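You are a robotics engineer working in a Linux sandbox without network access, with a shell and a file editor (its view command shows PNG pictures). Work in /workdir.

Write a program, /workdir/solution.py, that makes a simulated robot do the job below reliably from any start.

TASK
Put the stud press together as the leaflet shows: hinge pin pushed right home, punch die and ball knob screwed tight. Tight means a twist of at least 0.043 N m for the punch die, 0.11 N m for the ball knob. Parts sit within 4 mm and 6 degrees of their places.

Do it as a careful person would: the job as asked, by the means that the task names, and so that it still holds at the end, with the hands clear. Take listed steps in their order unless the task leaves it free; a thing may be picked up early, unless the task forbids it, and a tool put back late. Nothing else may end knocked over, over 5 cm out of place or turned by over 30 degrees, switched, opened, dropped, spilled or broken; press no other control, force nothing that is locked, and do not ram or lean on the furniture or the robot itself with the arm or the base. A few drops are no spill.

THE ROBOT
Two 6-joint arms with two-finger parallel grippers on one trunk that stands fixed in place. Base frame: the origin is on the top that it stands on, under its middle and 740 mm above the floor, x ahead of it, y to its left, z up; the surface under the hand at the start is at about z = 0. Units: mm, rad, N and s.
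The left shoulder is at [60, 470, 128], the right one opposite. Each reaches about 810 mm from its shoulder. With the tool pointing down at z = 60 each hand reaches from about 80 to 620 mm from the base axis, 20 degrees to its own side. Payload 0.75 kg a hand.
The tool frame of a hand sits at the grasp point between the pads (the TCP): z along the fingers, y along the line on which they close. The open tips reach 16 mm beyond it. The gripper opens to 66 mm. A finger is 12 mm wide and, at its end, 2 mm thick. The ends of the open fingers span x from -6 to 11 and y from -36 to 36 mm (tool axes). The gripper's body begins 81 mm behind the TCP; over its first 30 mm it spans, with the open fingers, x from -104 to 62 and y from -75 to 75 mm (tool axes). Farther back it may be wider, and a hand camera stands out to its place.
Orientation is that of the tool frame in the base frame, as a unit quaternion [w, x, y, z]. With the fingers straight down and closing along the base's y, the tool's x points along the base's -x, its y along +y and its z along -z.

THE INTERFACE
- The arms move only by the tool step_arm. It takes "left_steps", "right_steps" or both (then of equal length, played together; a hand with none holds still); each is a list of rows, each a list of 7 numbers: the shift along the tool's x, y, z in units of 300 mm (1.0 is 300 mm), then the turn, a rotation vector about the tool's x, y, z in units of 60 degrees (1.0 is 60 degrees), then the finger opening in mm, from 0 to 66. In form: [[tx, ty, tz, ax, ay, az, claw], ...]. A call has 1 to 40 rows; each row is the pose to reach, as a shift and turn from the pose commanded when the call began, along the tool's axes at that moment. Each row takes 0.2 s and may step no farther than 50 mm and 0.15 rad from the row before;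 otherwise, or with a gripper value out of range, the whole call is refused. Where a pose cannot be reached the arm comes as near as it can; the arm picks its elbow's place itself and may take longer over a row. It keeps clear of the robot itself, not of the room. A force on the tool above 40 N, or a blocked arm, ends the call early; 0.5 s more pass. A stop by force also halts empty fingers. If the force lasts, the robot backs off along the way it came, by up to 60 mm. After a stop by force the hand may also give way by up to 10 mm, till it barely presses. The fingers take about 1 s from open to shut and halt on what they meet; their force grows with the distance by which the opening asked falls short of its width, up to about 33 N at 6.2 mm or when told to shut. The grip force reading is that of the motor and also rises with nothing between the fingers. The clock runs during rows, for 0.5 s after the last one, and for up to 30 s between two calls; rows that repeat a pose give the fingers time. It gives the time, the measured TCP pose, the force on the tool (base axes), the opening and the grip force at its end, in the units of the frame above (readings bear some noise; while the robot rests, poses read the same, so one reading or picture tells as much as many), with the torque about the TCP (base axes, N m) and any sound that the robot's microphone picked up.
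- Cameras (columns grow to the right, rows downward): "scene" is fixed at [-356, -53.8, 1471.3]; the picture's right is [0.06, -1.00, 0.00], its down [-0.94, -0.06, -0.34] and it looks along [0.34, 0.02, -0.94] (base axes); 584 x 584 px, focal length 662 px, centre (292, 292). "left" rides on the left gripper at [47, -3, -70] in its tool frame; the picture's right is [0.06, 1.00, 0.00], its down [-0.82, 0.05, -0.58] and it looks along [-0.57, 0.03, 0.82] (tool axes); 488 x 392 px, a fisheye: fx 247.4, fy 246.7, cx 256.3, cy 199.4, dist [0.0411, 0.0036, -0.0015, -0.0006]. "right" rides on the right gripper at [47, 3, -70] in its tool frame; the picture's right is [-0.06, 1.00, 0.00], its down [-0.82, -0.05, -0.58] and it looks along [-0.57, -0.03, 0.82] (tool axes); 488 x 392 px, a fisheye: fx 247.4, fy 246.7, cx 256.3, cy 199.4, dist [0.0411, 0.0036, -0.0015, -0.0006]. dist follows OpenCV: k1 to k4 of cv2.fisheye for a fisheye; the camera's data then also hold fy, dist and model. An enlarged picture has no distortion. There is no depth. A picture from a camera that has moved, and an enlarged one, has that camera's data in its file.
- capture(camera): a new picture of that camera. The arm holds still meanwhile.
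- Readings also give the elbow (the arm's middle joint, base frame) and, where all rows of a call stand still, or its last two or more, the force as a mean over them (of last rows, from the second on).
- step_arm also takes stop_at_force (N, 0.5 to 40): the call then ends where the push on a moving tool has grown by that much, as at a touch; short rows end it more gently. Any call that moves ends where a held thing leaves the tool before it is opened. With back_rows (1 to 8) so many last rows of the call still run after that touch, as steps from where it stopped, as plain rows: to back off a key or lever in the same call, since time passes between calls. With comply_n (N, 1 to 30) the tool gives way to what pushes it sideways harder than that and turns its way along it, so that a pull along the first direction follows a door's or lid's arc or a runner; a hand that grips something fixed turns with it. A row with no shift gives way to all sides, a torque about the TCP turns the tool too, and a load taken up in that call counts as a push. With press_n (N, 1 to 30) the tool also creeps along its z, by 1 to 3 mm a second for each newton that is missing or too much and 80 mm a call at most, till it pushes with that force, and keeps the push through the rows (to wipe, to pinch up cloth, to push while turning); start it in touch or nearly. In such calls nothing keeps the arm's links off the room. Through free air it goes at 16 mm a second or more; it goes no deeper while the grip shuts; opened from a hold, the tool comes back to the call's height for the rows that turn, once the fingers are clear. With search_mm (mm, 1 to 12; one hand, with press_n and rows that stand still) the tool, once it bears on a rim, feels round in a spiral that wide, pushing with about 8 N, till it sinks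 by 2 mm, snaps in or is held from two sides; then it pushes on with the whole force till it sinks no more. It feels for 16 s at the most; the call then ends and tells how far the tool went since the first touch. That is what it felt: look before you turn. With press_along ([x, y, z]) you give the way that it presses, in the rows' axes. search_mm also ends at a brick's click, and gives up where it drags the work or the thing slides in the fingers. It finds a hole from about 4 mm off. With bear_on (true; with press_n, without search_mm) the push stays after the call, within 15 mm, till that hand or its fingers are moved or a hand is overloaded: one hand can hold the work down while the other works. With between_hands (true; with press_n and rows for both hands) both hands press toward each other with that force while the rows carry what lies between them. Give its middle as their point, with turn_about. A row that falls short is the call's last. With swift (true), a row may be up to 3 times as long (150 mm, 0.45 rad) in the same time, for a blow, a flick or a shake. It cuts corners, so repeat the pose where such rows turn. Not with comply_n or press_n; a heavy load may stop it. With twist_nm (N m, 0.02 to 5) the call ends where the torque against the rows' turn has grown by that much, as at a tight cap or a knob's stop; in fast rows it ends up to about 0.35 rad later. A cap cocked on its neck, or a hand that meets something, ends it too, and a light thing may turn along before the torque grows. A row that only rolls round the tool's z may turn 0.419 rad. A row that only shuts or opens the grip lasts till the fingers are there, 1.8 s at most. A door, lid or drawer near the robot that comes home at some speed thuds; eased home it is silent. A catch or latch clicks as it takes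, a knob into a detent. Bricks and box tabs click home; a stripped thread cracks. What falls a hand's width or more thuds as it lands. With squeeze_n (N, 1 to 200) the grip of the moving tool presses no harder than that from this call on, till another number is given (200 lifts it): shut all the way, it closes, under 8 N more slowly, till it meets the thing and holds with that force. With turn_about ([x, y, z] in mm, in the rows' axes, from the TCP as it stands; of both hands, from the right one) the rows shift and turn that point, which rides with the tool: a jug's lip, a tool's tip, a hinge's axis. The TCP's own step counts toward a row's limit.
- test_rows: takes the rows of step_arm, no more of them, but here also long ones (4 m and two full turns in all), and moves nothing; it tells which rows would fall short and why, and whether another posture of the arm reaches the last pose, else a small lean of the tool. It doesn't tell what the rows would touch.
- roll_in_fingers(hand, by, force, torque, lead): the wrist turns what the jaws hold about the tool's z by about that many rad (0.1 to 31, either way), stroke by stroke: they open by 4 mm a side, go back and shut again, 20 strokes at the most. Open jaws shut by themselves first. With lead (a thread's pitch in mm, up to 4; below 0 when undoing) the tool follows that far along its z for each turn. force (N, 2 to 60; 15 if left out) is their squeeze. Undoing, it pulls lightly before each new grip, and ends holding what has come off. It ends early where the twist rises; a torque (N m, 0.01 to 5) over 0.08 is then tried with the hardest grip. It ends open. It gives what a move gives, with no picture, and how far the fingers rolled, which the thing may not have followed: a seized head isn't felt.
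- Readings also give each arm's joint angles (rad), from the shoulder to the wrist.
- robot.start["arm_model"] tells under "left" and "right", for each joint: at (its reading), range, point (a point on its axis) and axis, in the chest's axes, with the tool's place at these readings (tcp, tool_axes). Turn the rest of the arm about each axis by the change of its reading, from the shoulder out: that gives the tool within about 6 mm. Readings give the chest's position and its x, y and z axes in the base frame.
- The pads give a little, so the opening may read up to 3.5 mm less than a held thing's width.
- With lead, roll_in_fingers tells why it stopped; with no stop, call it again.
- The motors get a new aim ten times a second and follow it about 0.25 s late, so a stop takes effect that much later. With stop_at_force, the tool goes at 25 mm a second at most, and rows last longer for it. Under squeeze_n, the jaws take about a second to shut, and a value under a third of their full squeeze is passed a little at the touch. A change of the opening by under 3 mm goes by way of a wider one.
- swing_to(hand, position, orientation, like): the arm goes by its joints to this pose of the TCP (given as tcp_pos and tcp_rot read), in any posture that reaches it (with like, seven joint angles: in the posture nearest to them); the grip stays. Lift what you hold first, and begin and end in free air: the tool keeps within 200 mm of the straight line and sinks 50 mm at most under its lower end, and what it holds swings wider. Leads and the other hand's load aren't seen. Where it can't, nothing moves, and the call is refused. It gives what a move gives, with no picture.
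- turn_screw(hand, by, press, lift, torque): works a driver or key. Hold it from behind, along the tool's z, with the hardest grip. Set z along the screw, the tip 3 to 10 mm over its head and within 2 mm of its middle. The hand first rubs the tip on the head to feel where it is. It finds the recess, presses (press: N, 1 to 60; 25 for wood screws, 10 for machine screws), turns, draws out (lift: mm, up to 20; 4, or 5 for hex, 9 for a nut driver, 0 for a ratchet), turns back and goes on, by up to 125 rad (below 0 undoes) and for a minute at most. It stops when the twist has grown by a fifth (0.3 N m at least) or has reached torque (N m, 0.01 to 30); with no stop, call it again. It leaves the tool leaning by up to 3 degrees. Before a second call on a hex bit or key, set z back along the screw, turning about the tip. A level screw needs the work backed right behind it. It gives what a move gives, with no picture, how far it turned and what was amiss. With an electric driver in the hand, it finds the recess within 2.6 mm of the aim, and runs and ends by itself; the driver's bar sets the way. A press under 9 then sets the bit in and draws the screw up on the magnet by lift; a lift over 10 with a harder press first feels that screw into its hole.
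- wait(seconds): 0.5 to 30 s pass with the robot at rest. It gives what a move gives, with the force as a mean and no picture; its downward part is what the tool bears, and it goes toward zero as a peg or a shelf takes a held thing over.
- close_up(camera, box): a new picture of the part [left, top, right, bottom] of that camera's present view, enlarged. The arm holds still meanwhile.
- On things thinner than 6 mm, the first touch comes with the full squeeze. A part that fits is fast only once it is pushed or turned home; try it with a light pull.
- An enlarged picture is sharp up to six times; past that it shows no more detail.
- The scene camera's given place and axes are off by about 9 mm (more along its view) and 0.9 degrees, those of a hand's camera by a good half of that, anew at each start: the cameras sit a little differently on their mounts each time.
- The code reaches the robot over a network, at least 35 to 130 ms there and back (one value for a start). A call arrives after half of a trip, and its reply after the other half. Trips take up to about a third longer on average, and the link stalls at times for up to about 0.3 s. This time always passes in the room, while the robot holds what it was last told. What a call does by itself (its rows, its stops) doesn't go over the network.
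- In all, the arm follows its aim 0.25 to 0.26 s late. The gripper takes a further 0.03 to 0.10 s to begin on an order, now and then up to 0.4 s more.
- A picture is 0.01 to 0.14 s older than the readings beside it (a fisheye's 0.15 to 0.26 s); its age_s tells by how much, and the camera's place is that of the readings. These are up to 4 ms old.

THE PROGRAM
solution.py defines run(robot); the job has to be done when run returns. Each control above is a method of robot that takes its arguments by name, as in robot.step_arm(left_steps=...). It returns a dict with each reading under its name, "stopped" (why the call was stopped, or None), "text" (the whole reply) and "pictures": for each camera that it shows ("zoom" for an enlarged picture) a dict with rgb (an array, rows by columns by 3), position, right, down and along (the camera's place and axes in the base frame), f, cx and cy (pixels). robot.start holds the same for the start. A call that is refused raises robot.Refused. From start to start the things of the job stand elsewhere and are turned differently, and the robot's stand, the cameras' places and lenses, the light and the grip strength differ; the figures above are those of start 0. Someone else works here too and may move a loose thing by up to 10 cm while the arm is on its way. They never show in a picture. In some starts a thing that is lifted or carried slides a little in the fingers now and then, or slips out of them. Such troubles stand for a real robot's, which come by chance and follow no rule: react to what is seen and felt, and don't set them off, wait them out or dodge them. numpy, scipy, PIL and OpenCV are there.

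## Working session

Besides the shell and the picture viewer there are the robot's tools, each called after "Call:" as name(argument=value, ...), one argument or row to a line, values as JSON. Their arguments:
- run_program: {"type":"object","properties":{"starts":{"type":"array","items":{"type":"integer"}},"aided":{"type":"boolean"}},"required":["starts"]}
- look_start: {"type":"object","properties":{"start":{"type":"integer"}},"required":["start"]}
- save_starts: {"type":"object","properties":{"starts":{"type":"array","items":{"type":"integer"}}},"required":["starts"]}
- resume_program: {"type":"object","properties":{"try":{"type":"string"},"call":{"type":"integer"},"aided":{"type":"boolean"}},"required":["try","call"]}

Start 0 reads:
t: 0.0
left_tcp_pos: [298.1, 443.1, 357.2]
left_tcp_rot: [-0.009, 0.001, 1.0, 0.0]
left_contact_force: [-0.3, 0.1, 0.7]
left_torque: [0.0, 0.01, 0.01]
left_finger_gap: 65.9
left_finger_force: 0.0
left_joint angles: [0.112, -0.293, 0.0, 1.436, 0.002, 2.016, 0.11]
left_elbow: [30.2, 473.2, 431.9]
right_tcp_pos: [300.4, -469.7, 324.0]
right_tcp_rot: [-0.009, 0.002, 1.0, -0.001]
right_contact_force: [-0.2, 0.0, -0.2]
right_torque: [0.0, 0.0, 0.0]
right_finger_gap: 65.9
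right_finger_force: 0.1
right_joint angles: [0.003, -0.332, 0.0, 1.588, -0.002, 1.902, 0.005]
right_elbow: [18.9, -470.2, 431.0]
chest position: [0.1, -0.0, 128.1]
chest axes: [[1.0, 0.0, 0.0], [0.0, 1.0, 0.0], [0.0, 0.0, 1.0]]
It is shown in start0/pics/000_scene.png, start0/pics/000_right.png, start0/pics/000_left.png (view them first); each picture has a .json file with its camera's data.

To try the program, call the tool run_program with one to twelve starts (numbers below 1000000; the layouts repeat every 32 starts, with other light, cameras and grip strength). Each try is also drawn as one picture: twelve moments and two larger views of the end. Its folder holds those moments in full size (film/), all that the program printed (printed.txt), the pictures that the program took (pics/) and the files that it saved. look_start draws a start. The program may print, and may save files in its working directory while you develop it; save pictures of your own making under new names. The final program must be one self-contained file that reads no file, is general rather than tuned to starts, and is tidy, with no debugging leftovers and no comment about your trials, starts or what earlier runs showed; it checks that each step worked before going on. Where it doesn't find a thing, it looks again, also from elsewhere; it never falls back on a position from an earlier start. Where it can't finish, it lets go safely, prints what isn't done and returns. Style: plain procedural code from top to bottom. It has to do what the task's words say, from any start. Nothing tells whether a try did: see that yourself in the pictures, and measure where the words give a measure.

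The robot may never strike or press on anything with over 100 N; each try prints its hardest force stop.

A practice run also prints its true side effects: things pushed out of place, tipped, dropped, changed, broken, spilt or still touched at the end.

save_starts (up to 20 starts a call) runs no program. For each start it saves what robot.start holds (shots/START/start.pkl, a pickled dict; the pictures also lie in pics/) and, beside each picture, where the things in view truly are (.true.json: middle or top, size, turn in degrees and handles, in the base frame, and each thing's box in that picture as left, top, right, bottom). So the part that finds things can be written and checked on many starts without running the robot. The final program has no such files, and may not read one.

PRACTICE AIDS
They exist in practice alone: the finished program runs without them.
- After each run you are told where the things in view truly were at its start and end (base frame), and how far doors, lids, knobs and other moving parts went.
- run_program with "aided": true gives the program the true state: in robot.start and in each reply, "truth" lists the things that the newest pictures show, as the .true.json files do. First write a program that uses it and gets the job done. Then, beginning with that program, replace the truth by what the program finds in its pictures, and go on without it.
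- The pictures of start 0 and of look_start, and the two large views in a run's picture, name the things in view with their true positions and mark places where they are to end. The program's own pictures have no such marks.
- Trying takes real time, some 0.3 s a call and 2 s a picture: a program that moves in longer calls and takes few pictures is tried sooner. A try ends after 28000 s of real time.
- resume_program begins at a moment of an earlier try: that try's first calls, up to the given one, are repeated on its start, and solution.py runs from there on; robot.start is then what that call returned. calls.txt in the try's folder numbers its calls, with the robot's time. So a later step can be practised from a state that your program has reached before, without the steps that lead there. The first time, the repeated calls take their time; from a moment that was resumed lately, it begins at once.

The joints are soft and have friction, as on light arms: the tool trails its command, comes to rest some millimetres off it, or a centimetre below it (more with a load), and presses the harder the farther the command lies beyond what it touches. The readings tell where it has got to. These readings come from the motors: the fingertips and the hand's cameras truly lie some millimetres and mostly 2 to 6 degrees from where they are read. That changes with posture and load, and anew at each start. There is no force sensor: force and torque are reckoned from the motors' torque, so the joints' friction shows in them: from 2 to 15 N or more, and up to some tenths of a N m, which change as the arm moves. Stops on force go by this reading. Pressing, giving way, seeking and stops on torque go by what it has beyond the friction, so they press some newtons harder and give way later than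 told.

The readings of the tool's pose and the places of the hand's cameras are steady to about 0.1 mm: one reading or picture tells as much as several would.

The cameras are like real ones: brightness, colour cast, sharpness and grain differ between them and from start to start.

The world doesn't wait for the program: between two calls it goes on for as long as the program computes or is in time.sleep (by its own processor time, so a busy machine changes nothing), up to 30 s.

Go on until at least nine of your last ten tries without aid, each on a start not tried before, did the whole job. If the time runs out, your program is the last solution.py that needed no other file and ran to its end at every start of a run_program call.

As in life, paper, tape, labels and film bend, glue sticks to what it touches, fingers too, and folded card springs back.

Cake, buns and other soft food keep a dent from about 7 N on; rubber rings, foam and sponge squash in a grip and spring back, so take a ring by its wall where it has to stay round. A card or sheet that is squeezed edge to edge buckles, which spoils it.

```bash
cd /workdir; ls -laR . | head -50; cat start0/pics/*.json; nproc; free -g; python3 -V; pip list 2>/dev/null
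```

```text
.:
total 16
drwxr-xr-x  4 agent agent 4096 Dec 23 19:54 .
drwxr-xr-x 22 root  root  4096 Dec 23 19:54 ..
drwxr-xr-x  2 agent agent 4096 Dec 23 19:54 pics
drwxr-xr-x  3 agent agent 4096 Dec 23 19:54 start0

./pics:
total 8
drwxr-xr-x 2 agent agent 4096 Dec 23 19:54 .
drwxr-xr-x 4 agent agent 4096 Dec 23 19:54 ..

./start0:
total 12
drwxr-xr-x 3 agent agent 4096 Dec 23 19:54 .
drwxr-xr-x 4 agent agent 4096 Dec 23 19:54 ..
drwxr-xr-x 2 agent agent 4096 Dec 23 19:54 pics

./start0/pics:
total 996
drwxr-xr-x 2 agent agent   4096 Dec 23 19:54 .
drwxr-xr-x 3 agent agent   4096 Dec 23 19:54 ..
-rw-r--r-- 1 agent agent    271 Jan  1  1970 000_left.json
-rw-r--r-- 1 agent agent 238323 Jan  1  1970 000_left.png
-rw-r--r-- 1 agent agent    273 Jan  1  1970 000_right.json
-rw-r--r-- 1 agent agent 276533 Jan  1  1970 000_right.png
-rw-r--r-- 1 agent agent    196 Jan  1  1970 000_scene.json
-rw-r--r-- 1 agent agent 476750 Jan  1  1970 000_scene.png
{"position": [252.5, 440.3, 428.1], "right": [-0.0573, 0.9983, 0.001], "down": [0.8256, 0.0468, 0.5623], "along": [0.5614, 0.0331, -0.8269], "f": 247.4, "cx": 256.3, "cy": 199.4, "fy": 246.7, "dist": [0.0411, 0.0036, -0.0015, -0.0006], "model": "fisheye", "age_s": 0.222}{"position": [253.3, -467.4, 395.5], "right": [0.0631, 0.998, -0.0037], "down": [0.8255, -0.0502, 0.5621], "along": [0.5607, -0.0385, -0.827], "f": 247.4, "cx": 256.3, "cy": 199.4, "fy": 246.7, "dist": [0.0411, 0.0036, -0.0015, -0.0006], "model": "fisheye", "age_s": 0.241}{"position": [-356.0, -53.8, 1471.3], "right": [0.0595, -0.9982, 0.0], "down": [-0.9376, -0.0559, -0.3431], "along": [0.3425, 0.0204, -0.9393], "f": 661.6, "cx": 292.0, "cy": 292.0, "age_s": 0.07}2
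               total        used        free      shared  buff/cache   available
Mem:               3           0           3           0           0           3
Swap:              0           0           0
Python 3.13.15
```

View /workdir/start0/pics/000_scene.png

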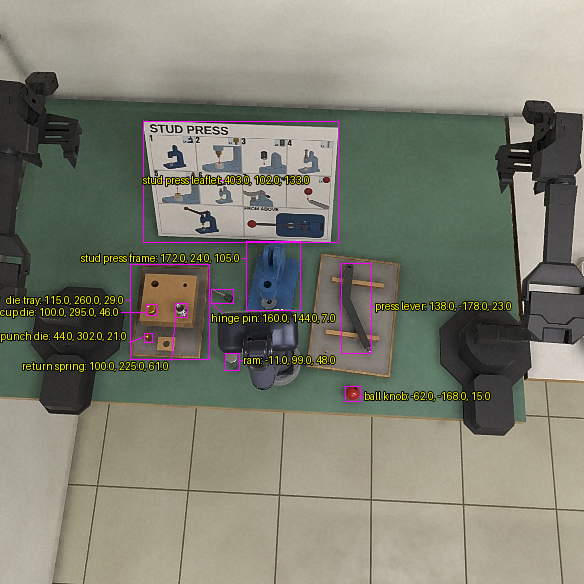

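View /workdir/start0/pics/000_right.png

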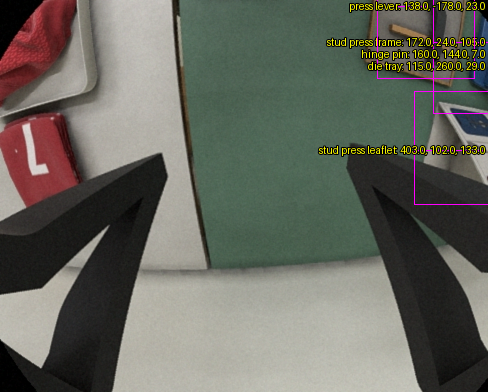

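View /workdir/start0/pics/000_left.png

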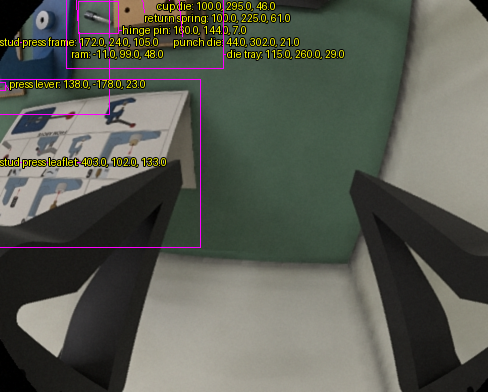

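Call:
save_starts(
  starts=[0,1,2,3,4,5,6,7,8,9,10,11,12,13,14,15],
)

```text
shots/0: start.pkl, pics/000_scene.true.json, pics/000_right.true.json, pics/000_left.true.json
shots/1: start.pkl, pics/000_scene.true.json, pics/000_right.true.json, pics/000_left.true.json
shots/2: start.pkl, pics/000_scene.true.json, pics/000_right.true.json, pics/000_left.true.json
shots/3: start.pkl, pics/000_scene.true.json, pics/000_right.true.json, pics/000_left.true.json
shots/4: start.pkl, pics/000_scene.true.json, pics/000_right.true.json, pics/000_left.true.json
shots/5: start.pkl, pics/000_scene.true.json, pics/000_right.true.json, pics/000_left.true.json
shots/6: start.pkl, pics/000_scene.true.json, pics/000_right.true.json, pics/000_left.true.json
shots/7: start.pkl, pics/000_scene.true.json, pics/000_right.true.json, pics/000_left.true.json
shots/8: start.pkl, pics/000_scene.true.json, pics/000_right.true.json, pics/000_left.true.json
shots/9: start.pkl, pics/000_scene.true.json, pics/000_right.true.json, pics/000_left.true.json
shots/10: start.pkl, pics/000_scene.true.json, pics/000_right.true.json, pics/000_left.true.json
shots/11: start.pkl, pics/000_scene.true.json, pics/000_right.true.json, pics/000_left.true.json
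shots/12: start.pkl, pics/000_scene.true.json, pics/000_right.true.json, pics/000_left.true.json
shots/13: start.pkl, pics/000_scene.true.json, pics/000_right.true.json, pics/000_left.true.json
shots/14: start.pkl, pics/000_scene.true.json, pics/000_right.true.json, pics/000_left.true.json
shots/15: start.pkl, pics/000_scene.true.json, pics/000_right.true.json, pics/000_left.true.json
```

```bash
cd /workdir; cat > solution.py <<'EOF'
import numpy as np
def run(robot):
    print({k:v for k,v in robot.start.items() if k!='pictures'})
    print([m for m in dir(robot) if not m.startswith('_')])
    r=robot.close_up(camera='scene', box=[140,115,345,245])
    print(r['text'])
    r=robot.close_up(camera='scene', box=[140,115,245,220])
    r=robot.close_up(camera='scene', box=[240,115,345,220])
    r=robot.close_up(camera='scene', box=[145,160,245,260])
    r=robot.close_up(camera='scene', box=[240,160,340,260])
    r=robot.close_up(camera='scene', box=[120,255,240,375])
    r=robot.close_up(camera='scene', box=[205,235,315,345])
    r=robot.close_up(camera='scene', box=[280,250,430,410])
    print({k:(v if k!='rgb' else v.shape) for k,v in r['pictures']['zoom'].items()})
EOF
python3 -c "import numpy, scipy, cv2, PIL; print(numpy.__version__, scipy.__version__, cv2.__version__, PIL.__version__)"; python3 -c "import matplotlib" ; python3 -c "import mujoco"; python3 -c "import torch"; which gcc g++
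```

```text
2.3.5 1.16.1 4.12.0 12.3.0Traceback (most recent call last):
  File "<string>", line 1, in <module>
    import matplotlib
ModuleNotFoundError: No module named 'matplotlib'
Traceback (most recent call last):
  File "<string>", line 1, in <module>
    import torch
ModuleNotFoundError: No module named 'torch'
which: no gcc in (/usr/local/sbin:/usr/local/bin:/usr/sbin:/usr/bin:/sbin:/bin)
which: no g++ in (/usr/local/sbin:/usr/local/bin:/usr/sbin:/usr/bin:/sbin:/bin)
```

Call:
run_program(
  starts=[0],
  aided=true,
)

```text
start 0: the program ran to its end; ended at 1 s after 8 calls; force stops 0; side effects: none; picture: runs/002_start0/film.png
truly, at the start (base frame, mm): stud press frame middle [172.0, 24.0, 105.0], turned -98.0 degrees; cup die middle [100.0, 295.0, 46.0], turned -90.0 degrees; return spring middle [100.0, 225.0, 61.0], turned -90.0 degrees; ram middle [-11.0, 99.0, 48.0], turned 8.0 degrees; press lever middle [138.0, -178.0, 23.0], turned -77.0 degrees; hinge pin middle [160.0, 144.0, 7.0], turned 156.0 degrees; punch die middle [44.0, 302.0, 21.0], turned -42.0 degrees; ball knob middle [-62.0, -168.0, 15.0], turned 93.0 degrees; die tray middle [115.0, 260.0, 29.0], turned -90.0 degrees; stud press leaflet middle [403.0, 102.0, 133.0], turned -90.0 degrees
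truly, at the end (base frame, mm): stud press frame middle [172.0, 24.0, 105.0], turned -98.0 degrees; cup die middle [100.0, 295.0, 46.0], turned -90.0 degrees; return spring middle [100.0, 225.0, 61.0], turned -90.0 degrees; ram middle [-11.0, 99.0, 48.0], turned 8.0 degrees; press lever middle [138.0, -178.0, 23.0], turned -77.0 degrees; hinge pin middle [160.0, 144.0, 7.0], turned 156.0 degrees; punch die middle [44.0, 302.0, 21.0], turned -42.0 degrees; ball knob middle [-62.0, -168.0, 15.0], turned 93.0 degrees; die tray middle [115.0, 260.0, 29.0], turned -90.0 degrees; stud press leaflet middle [403.0, 102.0, 133.0], turned -90.0 degrees
e': [160.0, 144.0, 7.0], 'size': [16.0, 16.0, 56.0], 'yaw': 156.0, 'tilt': 84, 'foot_top_z': [-7.0, 21.0]}, {'name': 'punch die', 'centre': [44.0, 302.0, 21.0], 'size': [15.0, 15.0, 30.0], 'yaw': -42.0, 'tilt': 0, 'foot_top_z': [6.0, 36.0]}, {'name': 'ball knob', 'centre': [-62.0, -168.0, 15.0], 'size': [33.0, 33.0, 31.0], 'yaw': 93.0, 'tilt': 134, 'foot_top_z': [-13.0, 43.0]}, {'name': 'die tray', 'centre': [115.0, 260.0, 29.0], 'size': [160.0, 225.0, 58.0], 'yaw': -90.0, 'tilt': 0, 'foot_top_z': [0.0, 58.0]}, {'name': 'stud press leaflet', 'centre': [403.0, 102.0, 133.0], 'size': [420.0, 193.0, 265.0], 'yaw': -90.0, 'tilt': 0, 'foot_top_z': [0.0, 265.0]}], 'arm_model': {'left': {'at': [0.11153, -0.29374, 0.0, 1.43693, 0.00157, 2.01586, 0.10926], 'range': [[-3.05433, 3.05433], [-1.81514, 1.22173], [0.0, 0.0], [0.03491, 3.10669], [-3.05433, 3.05433], [-1.8326, 2.19911], [-3.05433, 3.05433]], 'point': [[60.0, 470.0, -48.0], [60.0, 470.0, 0.0], [60.0, 470.0, 0.0], [30.3, 473.3, 304.4], [211.2, 453.1, 387.4], [301.6, 442.9, 428.8], [299.8, 443.0, 324.1]], 'axis': [[0.0, 0.0, -1.0], [0.1113, 0.9938, 0.0], [0.0, 0.0, 0.0], [0.1113, 0.9938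, 0.0], [-0.9043, 0.1013, -0.4147], [0.1119, 0.9937, -0.0014], [0.0175, -0.0006, 0.9998]], 'slides': [False, False, False, False, False, False, False], 'tcp': [298.2, 443.1, 229.1], 'tool_axes': [[-0.9999, 0.0022, 0.0167], [0.0022, 1.0, 0.0005], [-0.0167, 0.0006, -0.9999]]}, 'right': {'at': [0.00314, -0.33179, 0.0, 1.58895, -0.00227, 1.90258, 0.00471], 'range': [[-3.05433, 3.05433], [-1.81514, 1.22173], [0.0, 0.0], [0.03491, 3.10669], [-3.05433, 3.05433], [-1.8326, 2.19911], [-3.05433, 3.05433]], 'point': [[60.0, -470.0, -48.0], [60.0, -470.0, 0.0], [60.0, -470.0, 0.0], [18.6, -470.1, 303.1], [208.8, -469.5, 364.8], [303.9, -469.2, 395.6], [302.0, -469.5, 290.9]], 'axis': [[0.0, 0.0, 1.0], [-0.0032, 1.0, 0.0], [0.0, 0.0, 0.0], [-0.0032, 1.0, 0.0], [0.9512, 0.003, 0.3085], [-0.0024, 1.0, -0.0022], [-0.0182, -0.0023, -0.9998]], 'slides': [False, False, False, False, False, False, False], 'tcp': [300.4, -469.7, 195.9], 'tool_axes': [[-0.9998, 0.0031, 0.0174], [0.003, 1.0, -0.0023], [-0.0174, -0.0023, -0.9998]]}}}
['Refused', 'start']
2.85 times; it has an f, cx and cy of its own
{'position': array([-356. ,  -53.8, 1471.3]), 'right': array([ 0.0595, -0.9982,  0.    ]), 'down': array([-0.9376, -0.0559, -0.3431]), 'along': array([ 0.3425,  0.0204, -0.9393]), 'f': 2414.7, 'cx': 62.1, 'cy': 153.3, 'age_s': 0.084, 'rgb': (584, 584, 3)}
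```

```bash
cd /workdir; ls -R runs | head -40; cat runs/002_start0/printed.txt | head -c 5000; echo; cat runs/002_start0/calls.txt; cat shots/0/pics/000_scene.true.json
```

```text
runs:
002_start0

runs/002_start0:
calls.txt
film
film.png
pics
printed.txt
solution.py

runs/002_start0/film:
00_0s.png
01_0s.png
02_0s.png
03_0s.png
04_0s.png
05_0s.png
06_1s.png
07_1s.png
08_1s.png
09_1s.png
10_1s.png
11_1s.png

runs/002_start0/pics:
000_left.json
000_left.png
000_right.json
000_right.png
000_scene.json
000_scene.png
001_zoom.json
001_zoom.png
002_zoom.json
002_zoom.png
003_zoom.json
003_zoom.png
004_zoom.json
004_zoom.png
{'stopped': None, 'text': 't: 0.0\nleft_tcp_pos: [298.1, 443.1, 357.2]\nleft_tcp_rot: [-0.009, 0.001, 1.0, 0.0]\nleft_contact_force: [-0.3, 0.1, 0.7]\nleft_torque: [0.0, 0.01, 0.01]\nleft_finger_gap: 65.9\nleft_finger_force: 0.0\nleft_joint angles: [0.112, -0.293, 0.0, 1.436, 0.002, 2.016, 0.11]\nleft_elbow: [30.2, 473.2, 431.9]\nright_tcp_pos: [300.4, -469.7, 324.0]\nright_tcp_rot: [-0.009, 0.002, 1.0, -0.001]\nright_contact_force: [-0.2, 0.0, -0.2]\nright_torque: [0.0, 0.0, 0.0]\nright_finger_gap: 65.9\nright_finger_force: 0.1\nright_joint angles: [0.003, -0.332, 0.0, 1.588, -0.002, 1.902, 0.005]\nright_elbow: [18.9, -470.2, 431.0]\nchest position: [0.1, -0.0, 128.1]\nchest axes: [[1.0, 0.0, 0.0], [0.0, 1.0, 0.0], [0.0, 0.0, 1.0]]', 't': 0.0, 'left_tcp_pos': [298.1, 443.1, 357.2], 'left_tcp_rot': [-0.009, 0.001, 1.0, 0.0], 'left_contact_force': [-0.3, 0.1, 0.7], 'left_torque': [0.0, 0.01, 0.01], 'left_finger_gap': 65.9, 'left_finger_force': 0.0, 'left_joint angles': [0.112, -0.293, 0.0, 1.436, 0.002, 2.016, 0.11], 'left_elbow': [30.2, 473.2, 431.9], 'right_tcp_pos': [300.4, -469.7, 324.0], 'right_tcp_rot': [-0.009, 0.002, 1.0, -0.001], 'right_contact_force':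 [-0.2, 0.0, -0.2], 'right_torque': [0.0, 0.0, 0.0], 'right_finger_gap': 65.9, 'right_finger_force': 0.1, 'right_joint angles': [0.003, -0.332, 0.0, 1.588, -0.002, 1.902, 0.005], 'right_elbow': [18.9, -470.2, 431.0], 'chest position': [0.1, -0.0, 128.1], 'chest axes': [[1.0, 0.0, 0.0], [0.0, 1.0, 0.0], [0.0, 0.0, 1.0]], 'truth': [{'name': 'stud press frame', 'centre': [172.0, 24.0, 105.0], 'size': [104.0, 180.0, 211.0], 'yaw': -98.0, 'tilt': 0, 'foot_top_z': [0.0, 211.0]}, {'name': 'cup die', 'centre': [100.0, 295.0, 46.0], 'size': [22.0, 22.0, 29.0], 'yaw': -90.0, 'tilt': 0, 'foot_top_z': [31.0, 60.0]}, {'name': 'return spring', 'centre': [100.0, 225.0, 61.0], 'size': [23.0, 22.0, 30.0], 'yaw': -90.0, 'tilt': 0, 'foot_top_z': [46.0, 76.0]}, {'name': 'ram', 'centre': [-11.0, 99.0, 48.0], 'size': [27.0, 27.0, 96.0], 'yaw': 8.0, 'tilt': 0, 'foot_top_z': [0.0, 96.0]}, {'name': 'press lever', 'centre': [138.0, -178.0, 23.0], 'size': [10.0, 59.0, 215.0], 'yaw': -77.0, 'tilt': 90, 'foot_top_z': [18.0, 28.0]}, {'name': 'hinge pin', 'centre': [160.0, 144.0, 7.0], 'size': [16.0, 16.0, 56.0], 'yaw': 156.0, 'tilt': 84, 'foot_top_z': [-7.0, 21.0]}, {'name': 'punch die', 'centre': [44.0, 302.0, 21.0], 'size': [15.0, 15.0, 30.0], 'yaw': -42.0, 'tilt': 0, 'foot_top_z': [6.0, 36.0]}, {'name': 'ball knob', 'centre': [-62.0, -168.0, 15.0], 'size': [33.0, 33.0, 31.0], 'yaw': 93.0, 'tilt': 134, 'foot_top_z': [-13.0, 43.0]}, {'name': 'die tray', 'centre': [115.0, 260.0, 29.0], 'size': [160.0, 225.0, 58.0], 'yaw': -90.0, 'tilt': 0, 'foot_top_z': [0.0, 58.0]}, {'name': 'stud press leaflet', 'centre': [403.0, 102.0, 133.0], 'size': [420.0, 193.0, 265.0], 'yaw': -90.0, 'tilt': 0, 'foot_top_z': [0.0, 265.0]}], 'arm_model': {'left': {'at': [0.11153, -0.29374, 0.0, 1.43693, 0.00157, 2.01586, 0.10926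], 'range': [[-3.05433, 3.05433], [-1.81514, 1.22173], [0.0, 0.0], [0.03491, 3.10669], [-3.05433, 3.05433], [-1.8326, 2.19911], [-3.05433, 3.05433]], 'point': [[60.0, 470.0, -48.0], [60.0, 470.0, 0.0], [60.0, 470.0, 0.0], [30.3, 473.3, 304.4], [211.2, 453.1, 387.4], [301.6, 442.9, 428.8], [299.8, 443.0, 324.1]], 'axis': [[0.0, 0.0, -1.0], [0.1113, 0.9938, 0.0], [0.0, 0.0, 0.0], [0.1113, 0.9938, 0.0], [-0.9043, 0.1013, -0.4147], [0.1119, 0.9937, -0.0014], [0.0175, -0.0006, 0.9998]], 'slides': [False, False, False, False, False, False, False], 'tcp': [298.2, 443.1, 229.1], 'tool_axes': [[-0.9999, 0.0022, 0.0167], [0.0022, 1.0, 0.0005], [-0.0167, 0.0006, -0.9999]]}, 'right': {'at': [0.00314, -0.33179, 0.0, 1.58895, -0.00227, 1.90258, 0.00471], 'range': [[-3.05433, 3.05433], [-1.81514, 1.22173], [0.0, 0.0], [0.03491, 3.10669], [-3.05433, 3.05433], [-1.8326, 2.19911], [-3.05433, 3.05433]], 'point': [[60.0, -470.0, -48.0], [60.0, -470.0, 0.0], [60.0, -470.0, 0.0], [18.6, -470.1, 303.1], [208.8, -469.5, 364.8], [303.9, -469.2, 395.6], [302.0, -469.5, 290.9]], 'axis': [[0.0, 0.0, 1.0], [-0.0032, 1.0, 0.0], [0.0, 0.0, 0.0], [-0.0032, 1.0, 0.0], [0.9512, 0.003, 0.3085], [-0.0024, 1.0, -0.0022], [-0.0182, -0.0023, -0.9998]], 'slides': [False, False, False, False, False, False, False], 'tcp': [300.4, -469.7, 195.9], 'tool_axes': [[-0.9998, 0.0031, 0.0174], [0.003, 1.0, -0.0023], [-0.0174, -0.0023, -0.9998]]}}}
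['Refused', 'start']
2.85 times; it has an f, cx and cy of its own
{'position': array([-356. ,  -53.8, 1471.3]), 'right': array([ 0.0595, -0.9982,  0.    ]), 'down': array([-0.9376, -0.0559, -0.3431]), 'along': array([ 0.3425,  0.0204, -0.9393]), 'f': 2414.7, 'cx': 62.1, 'cy': 153.3, 'age_s': 0.084, 'rgb': (584, 584, 3)}

1 0.1 s close_up
2 0.1 s close_up
3 0.2 s close_up
4 0.5 s close_up
5 0.5 s close_up
6 0.6 s close_up
7 0.6 s close_up
8 0.7 s close_up
{"time_s": 0.0, "things": [{"name": "stud press frame", "centre": [172.0, 24.0, 105.0], "size": [104.0, 180.0, 211.0], "yaw": -98.0, "tilt": 0, "foot_top_z": [0.0, 211.0], "box": [246, 241, 300, 310]}, {"name": "cup die", "centre": [100.0, 295.0, 46.0], "size": [22.0, 22.0, 29.0], "yaw": -90.0, "tilt": 0, "foot_top_z": [31.0, 60.0], "box": [146, 304, 156, 315]}, {"name": "return spring", "centre": [100.0, 225.0, 61.0], "size": [23.0, 22.0, 30.0], "yaw": -90.0, "tilt": 0, "foot_top_z": [46.0, 76.0], "box": [175, 303, 187, 317]}, {"name": "ram", "centre": [-11.0, 99.0, 48.0], "size": [27.0, 27.0, 96.0], "yaw": 8.0, "tilt": 0, "foot_top_z": [0.0, 96.0], "box": [225, 353, 239, 370]}, {"name": "press lever", "centre": [138.0, -178.0, 23.0], "size": [10.0, 59.0, 215.0], "yaw": -77.0, "tilt": 90, "foot_top_z": [18.0, 28.0], "box": [341, 263, 371, 353]}, {"name": "hinge pin", "centre": [160.0, 144.0, 7.0], "size": [16.0, 16.0, 56.0], "yaw": 156.0, "tilt": 84, "foot_top_z": [-7.0, 21.0], "box": [211, 289, 233, 303]}, {"name": "punch die", "centre": [44.0, 302.0, 21.0], "size": [15.0, 15.0, 30.0], "yaw": -42.0, "tilt": 0, "foot_top_z": [6.0, 36.0], "box": [144, 333, 152, 342]}, {"name": "ball knob", "centre": [-62.0, -168.0, 15.0], "size": [33.0, 33.0, 31.0], "yaw": 93.0, "tilt": 134, "foot_top_z": [-13.0, 43.0], "box": [345, 386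, 360, 401]}, {"name": "die tray", "centre": [115.0, 260.0, 29.0], "size": [160.0, 225.0, 58.0], "yaw": -90.0, "tilt": 0, "foot_top_z": [0.0, 58.0], "box": [130, 264, 209, 359]}, {"name": "stud press leaflet", "centre": [403.0, 102.0, 133.0], "size": [420.0, 193.0, 265.0], "yaw": -90.0, "tilt": 0, "foot_top_z": [0.0, 265.0], "box": [143, 121, 338, 242]}]}
```

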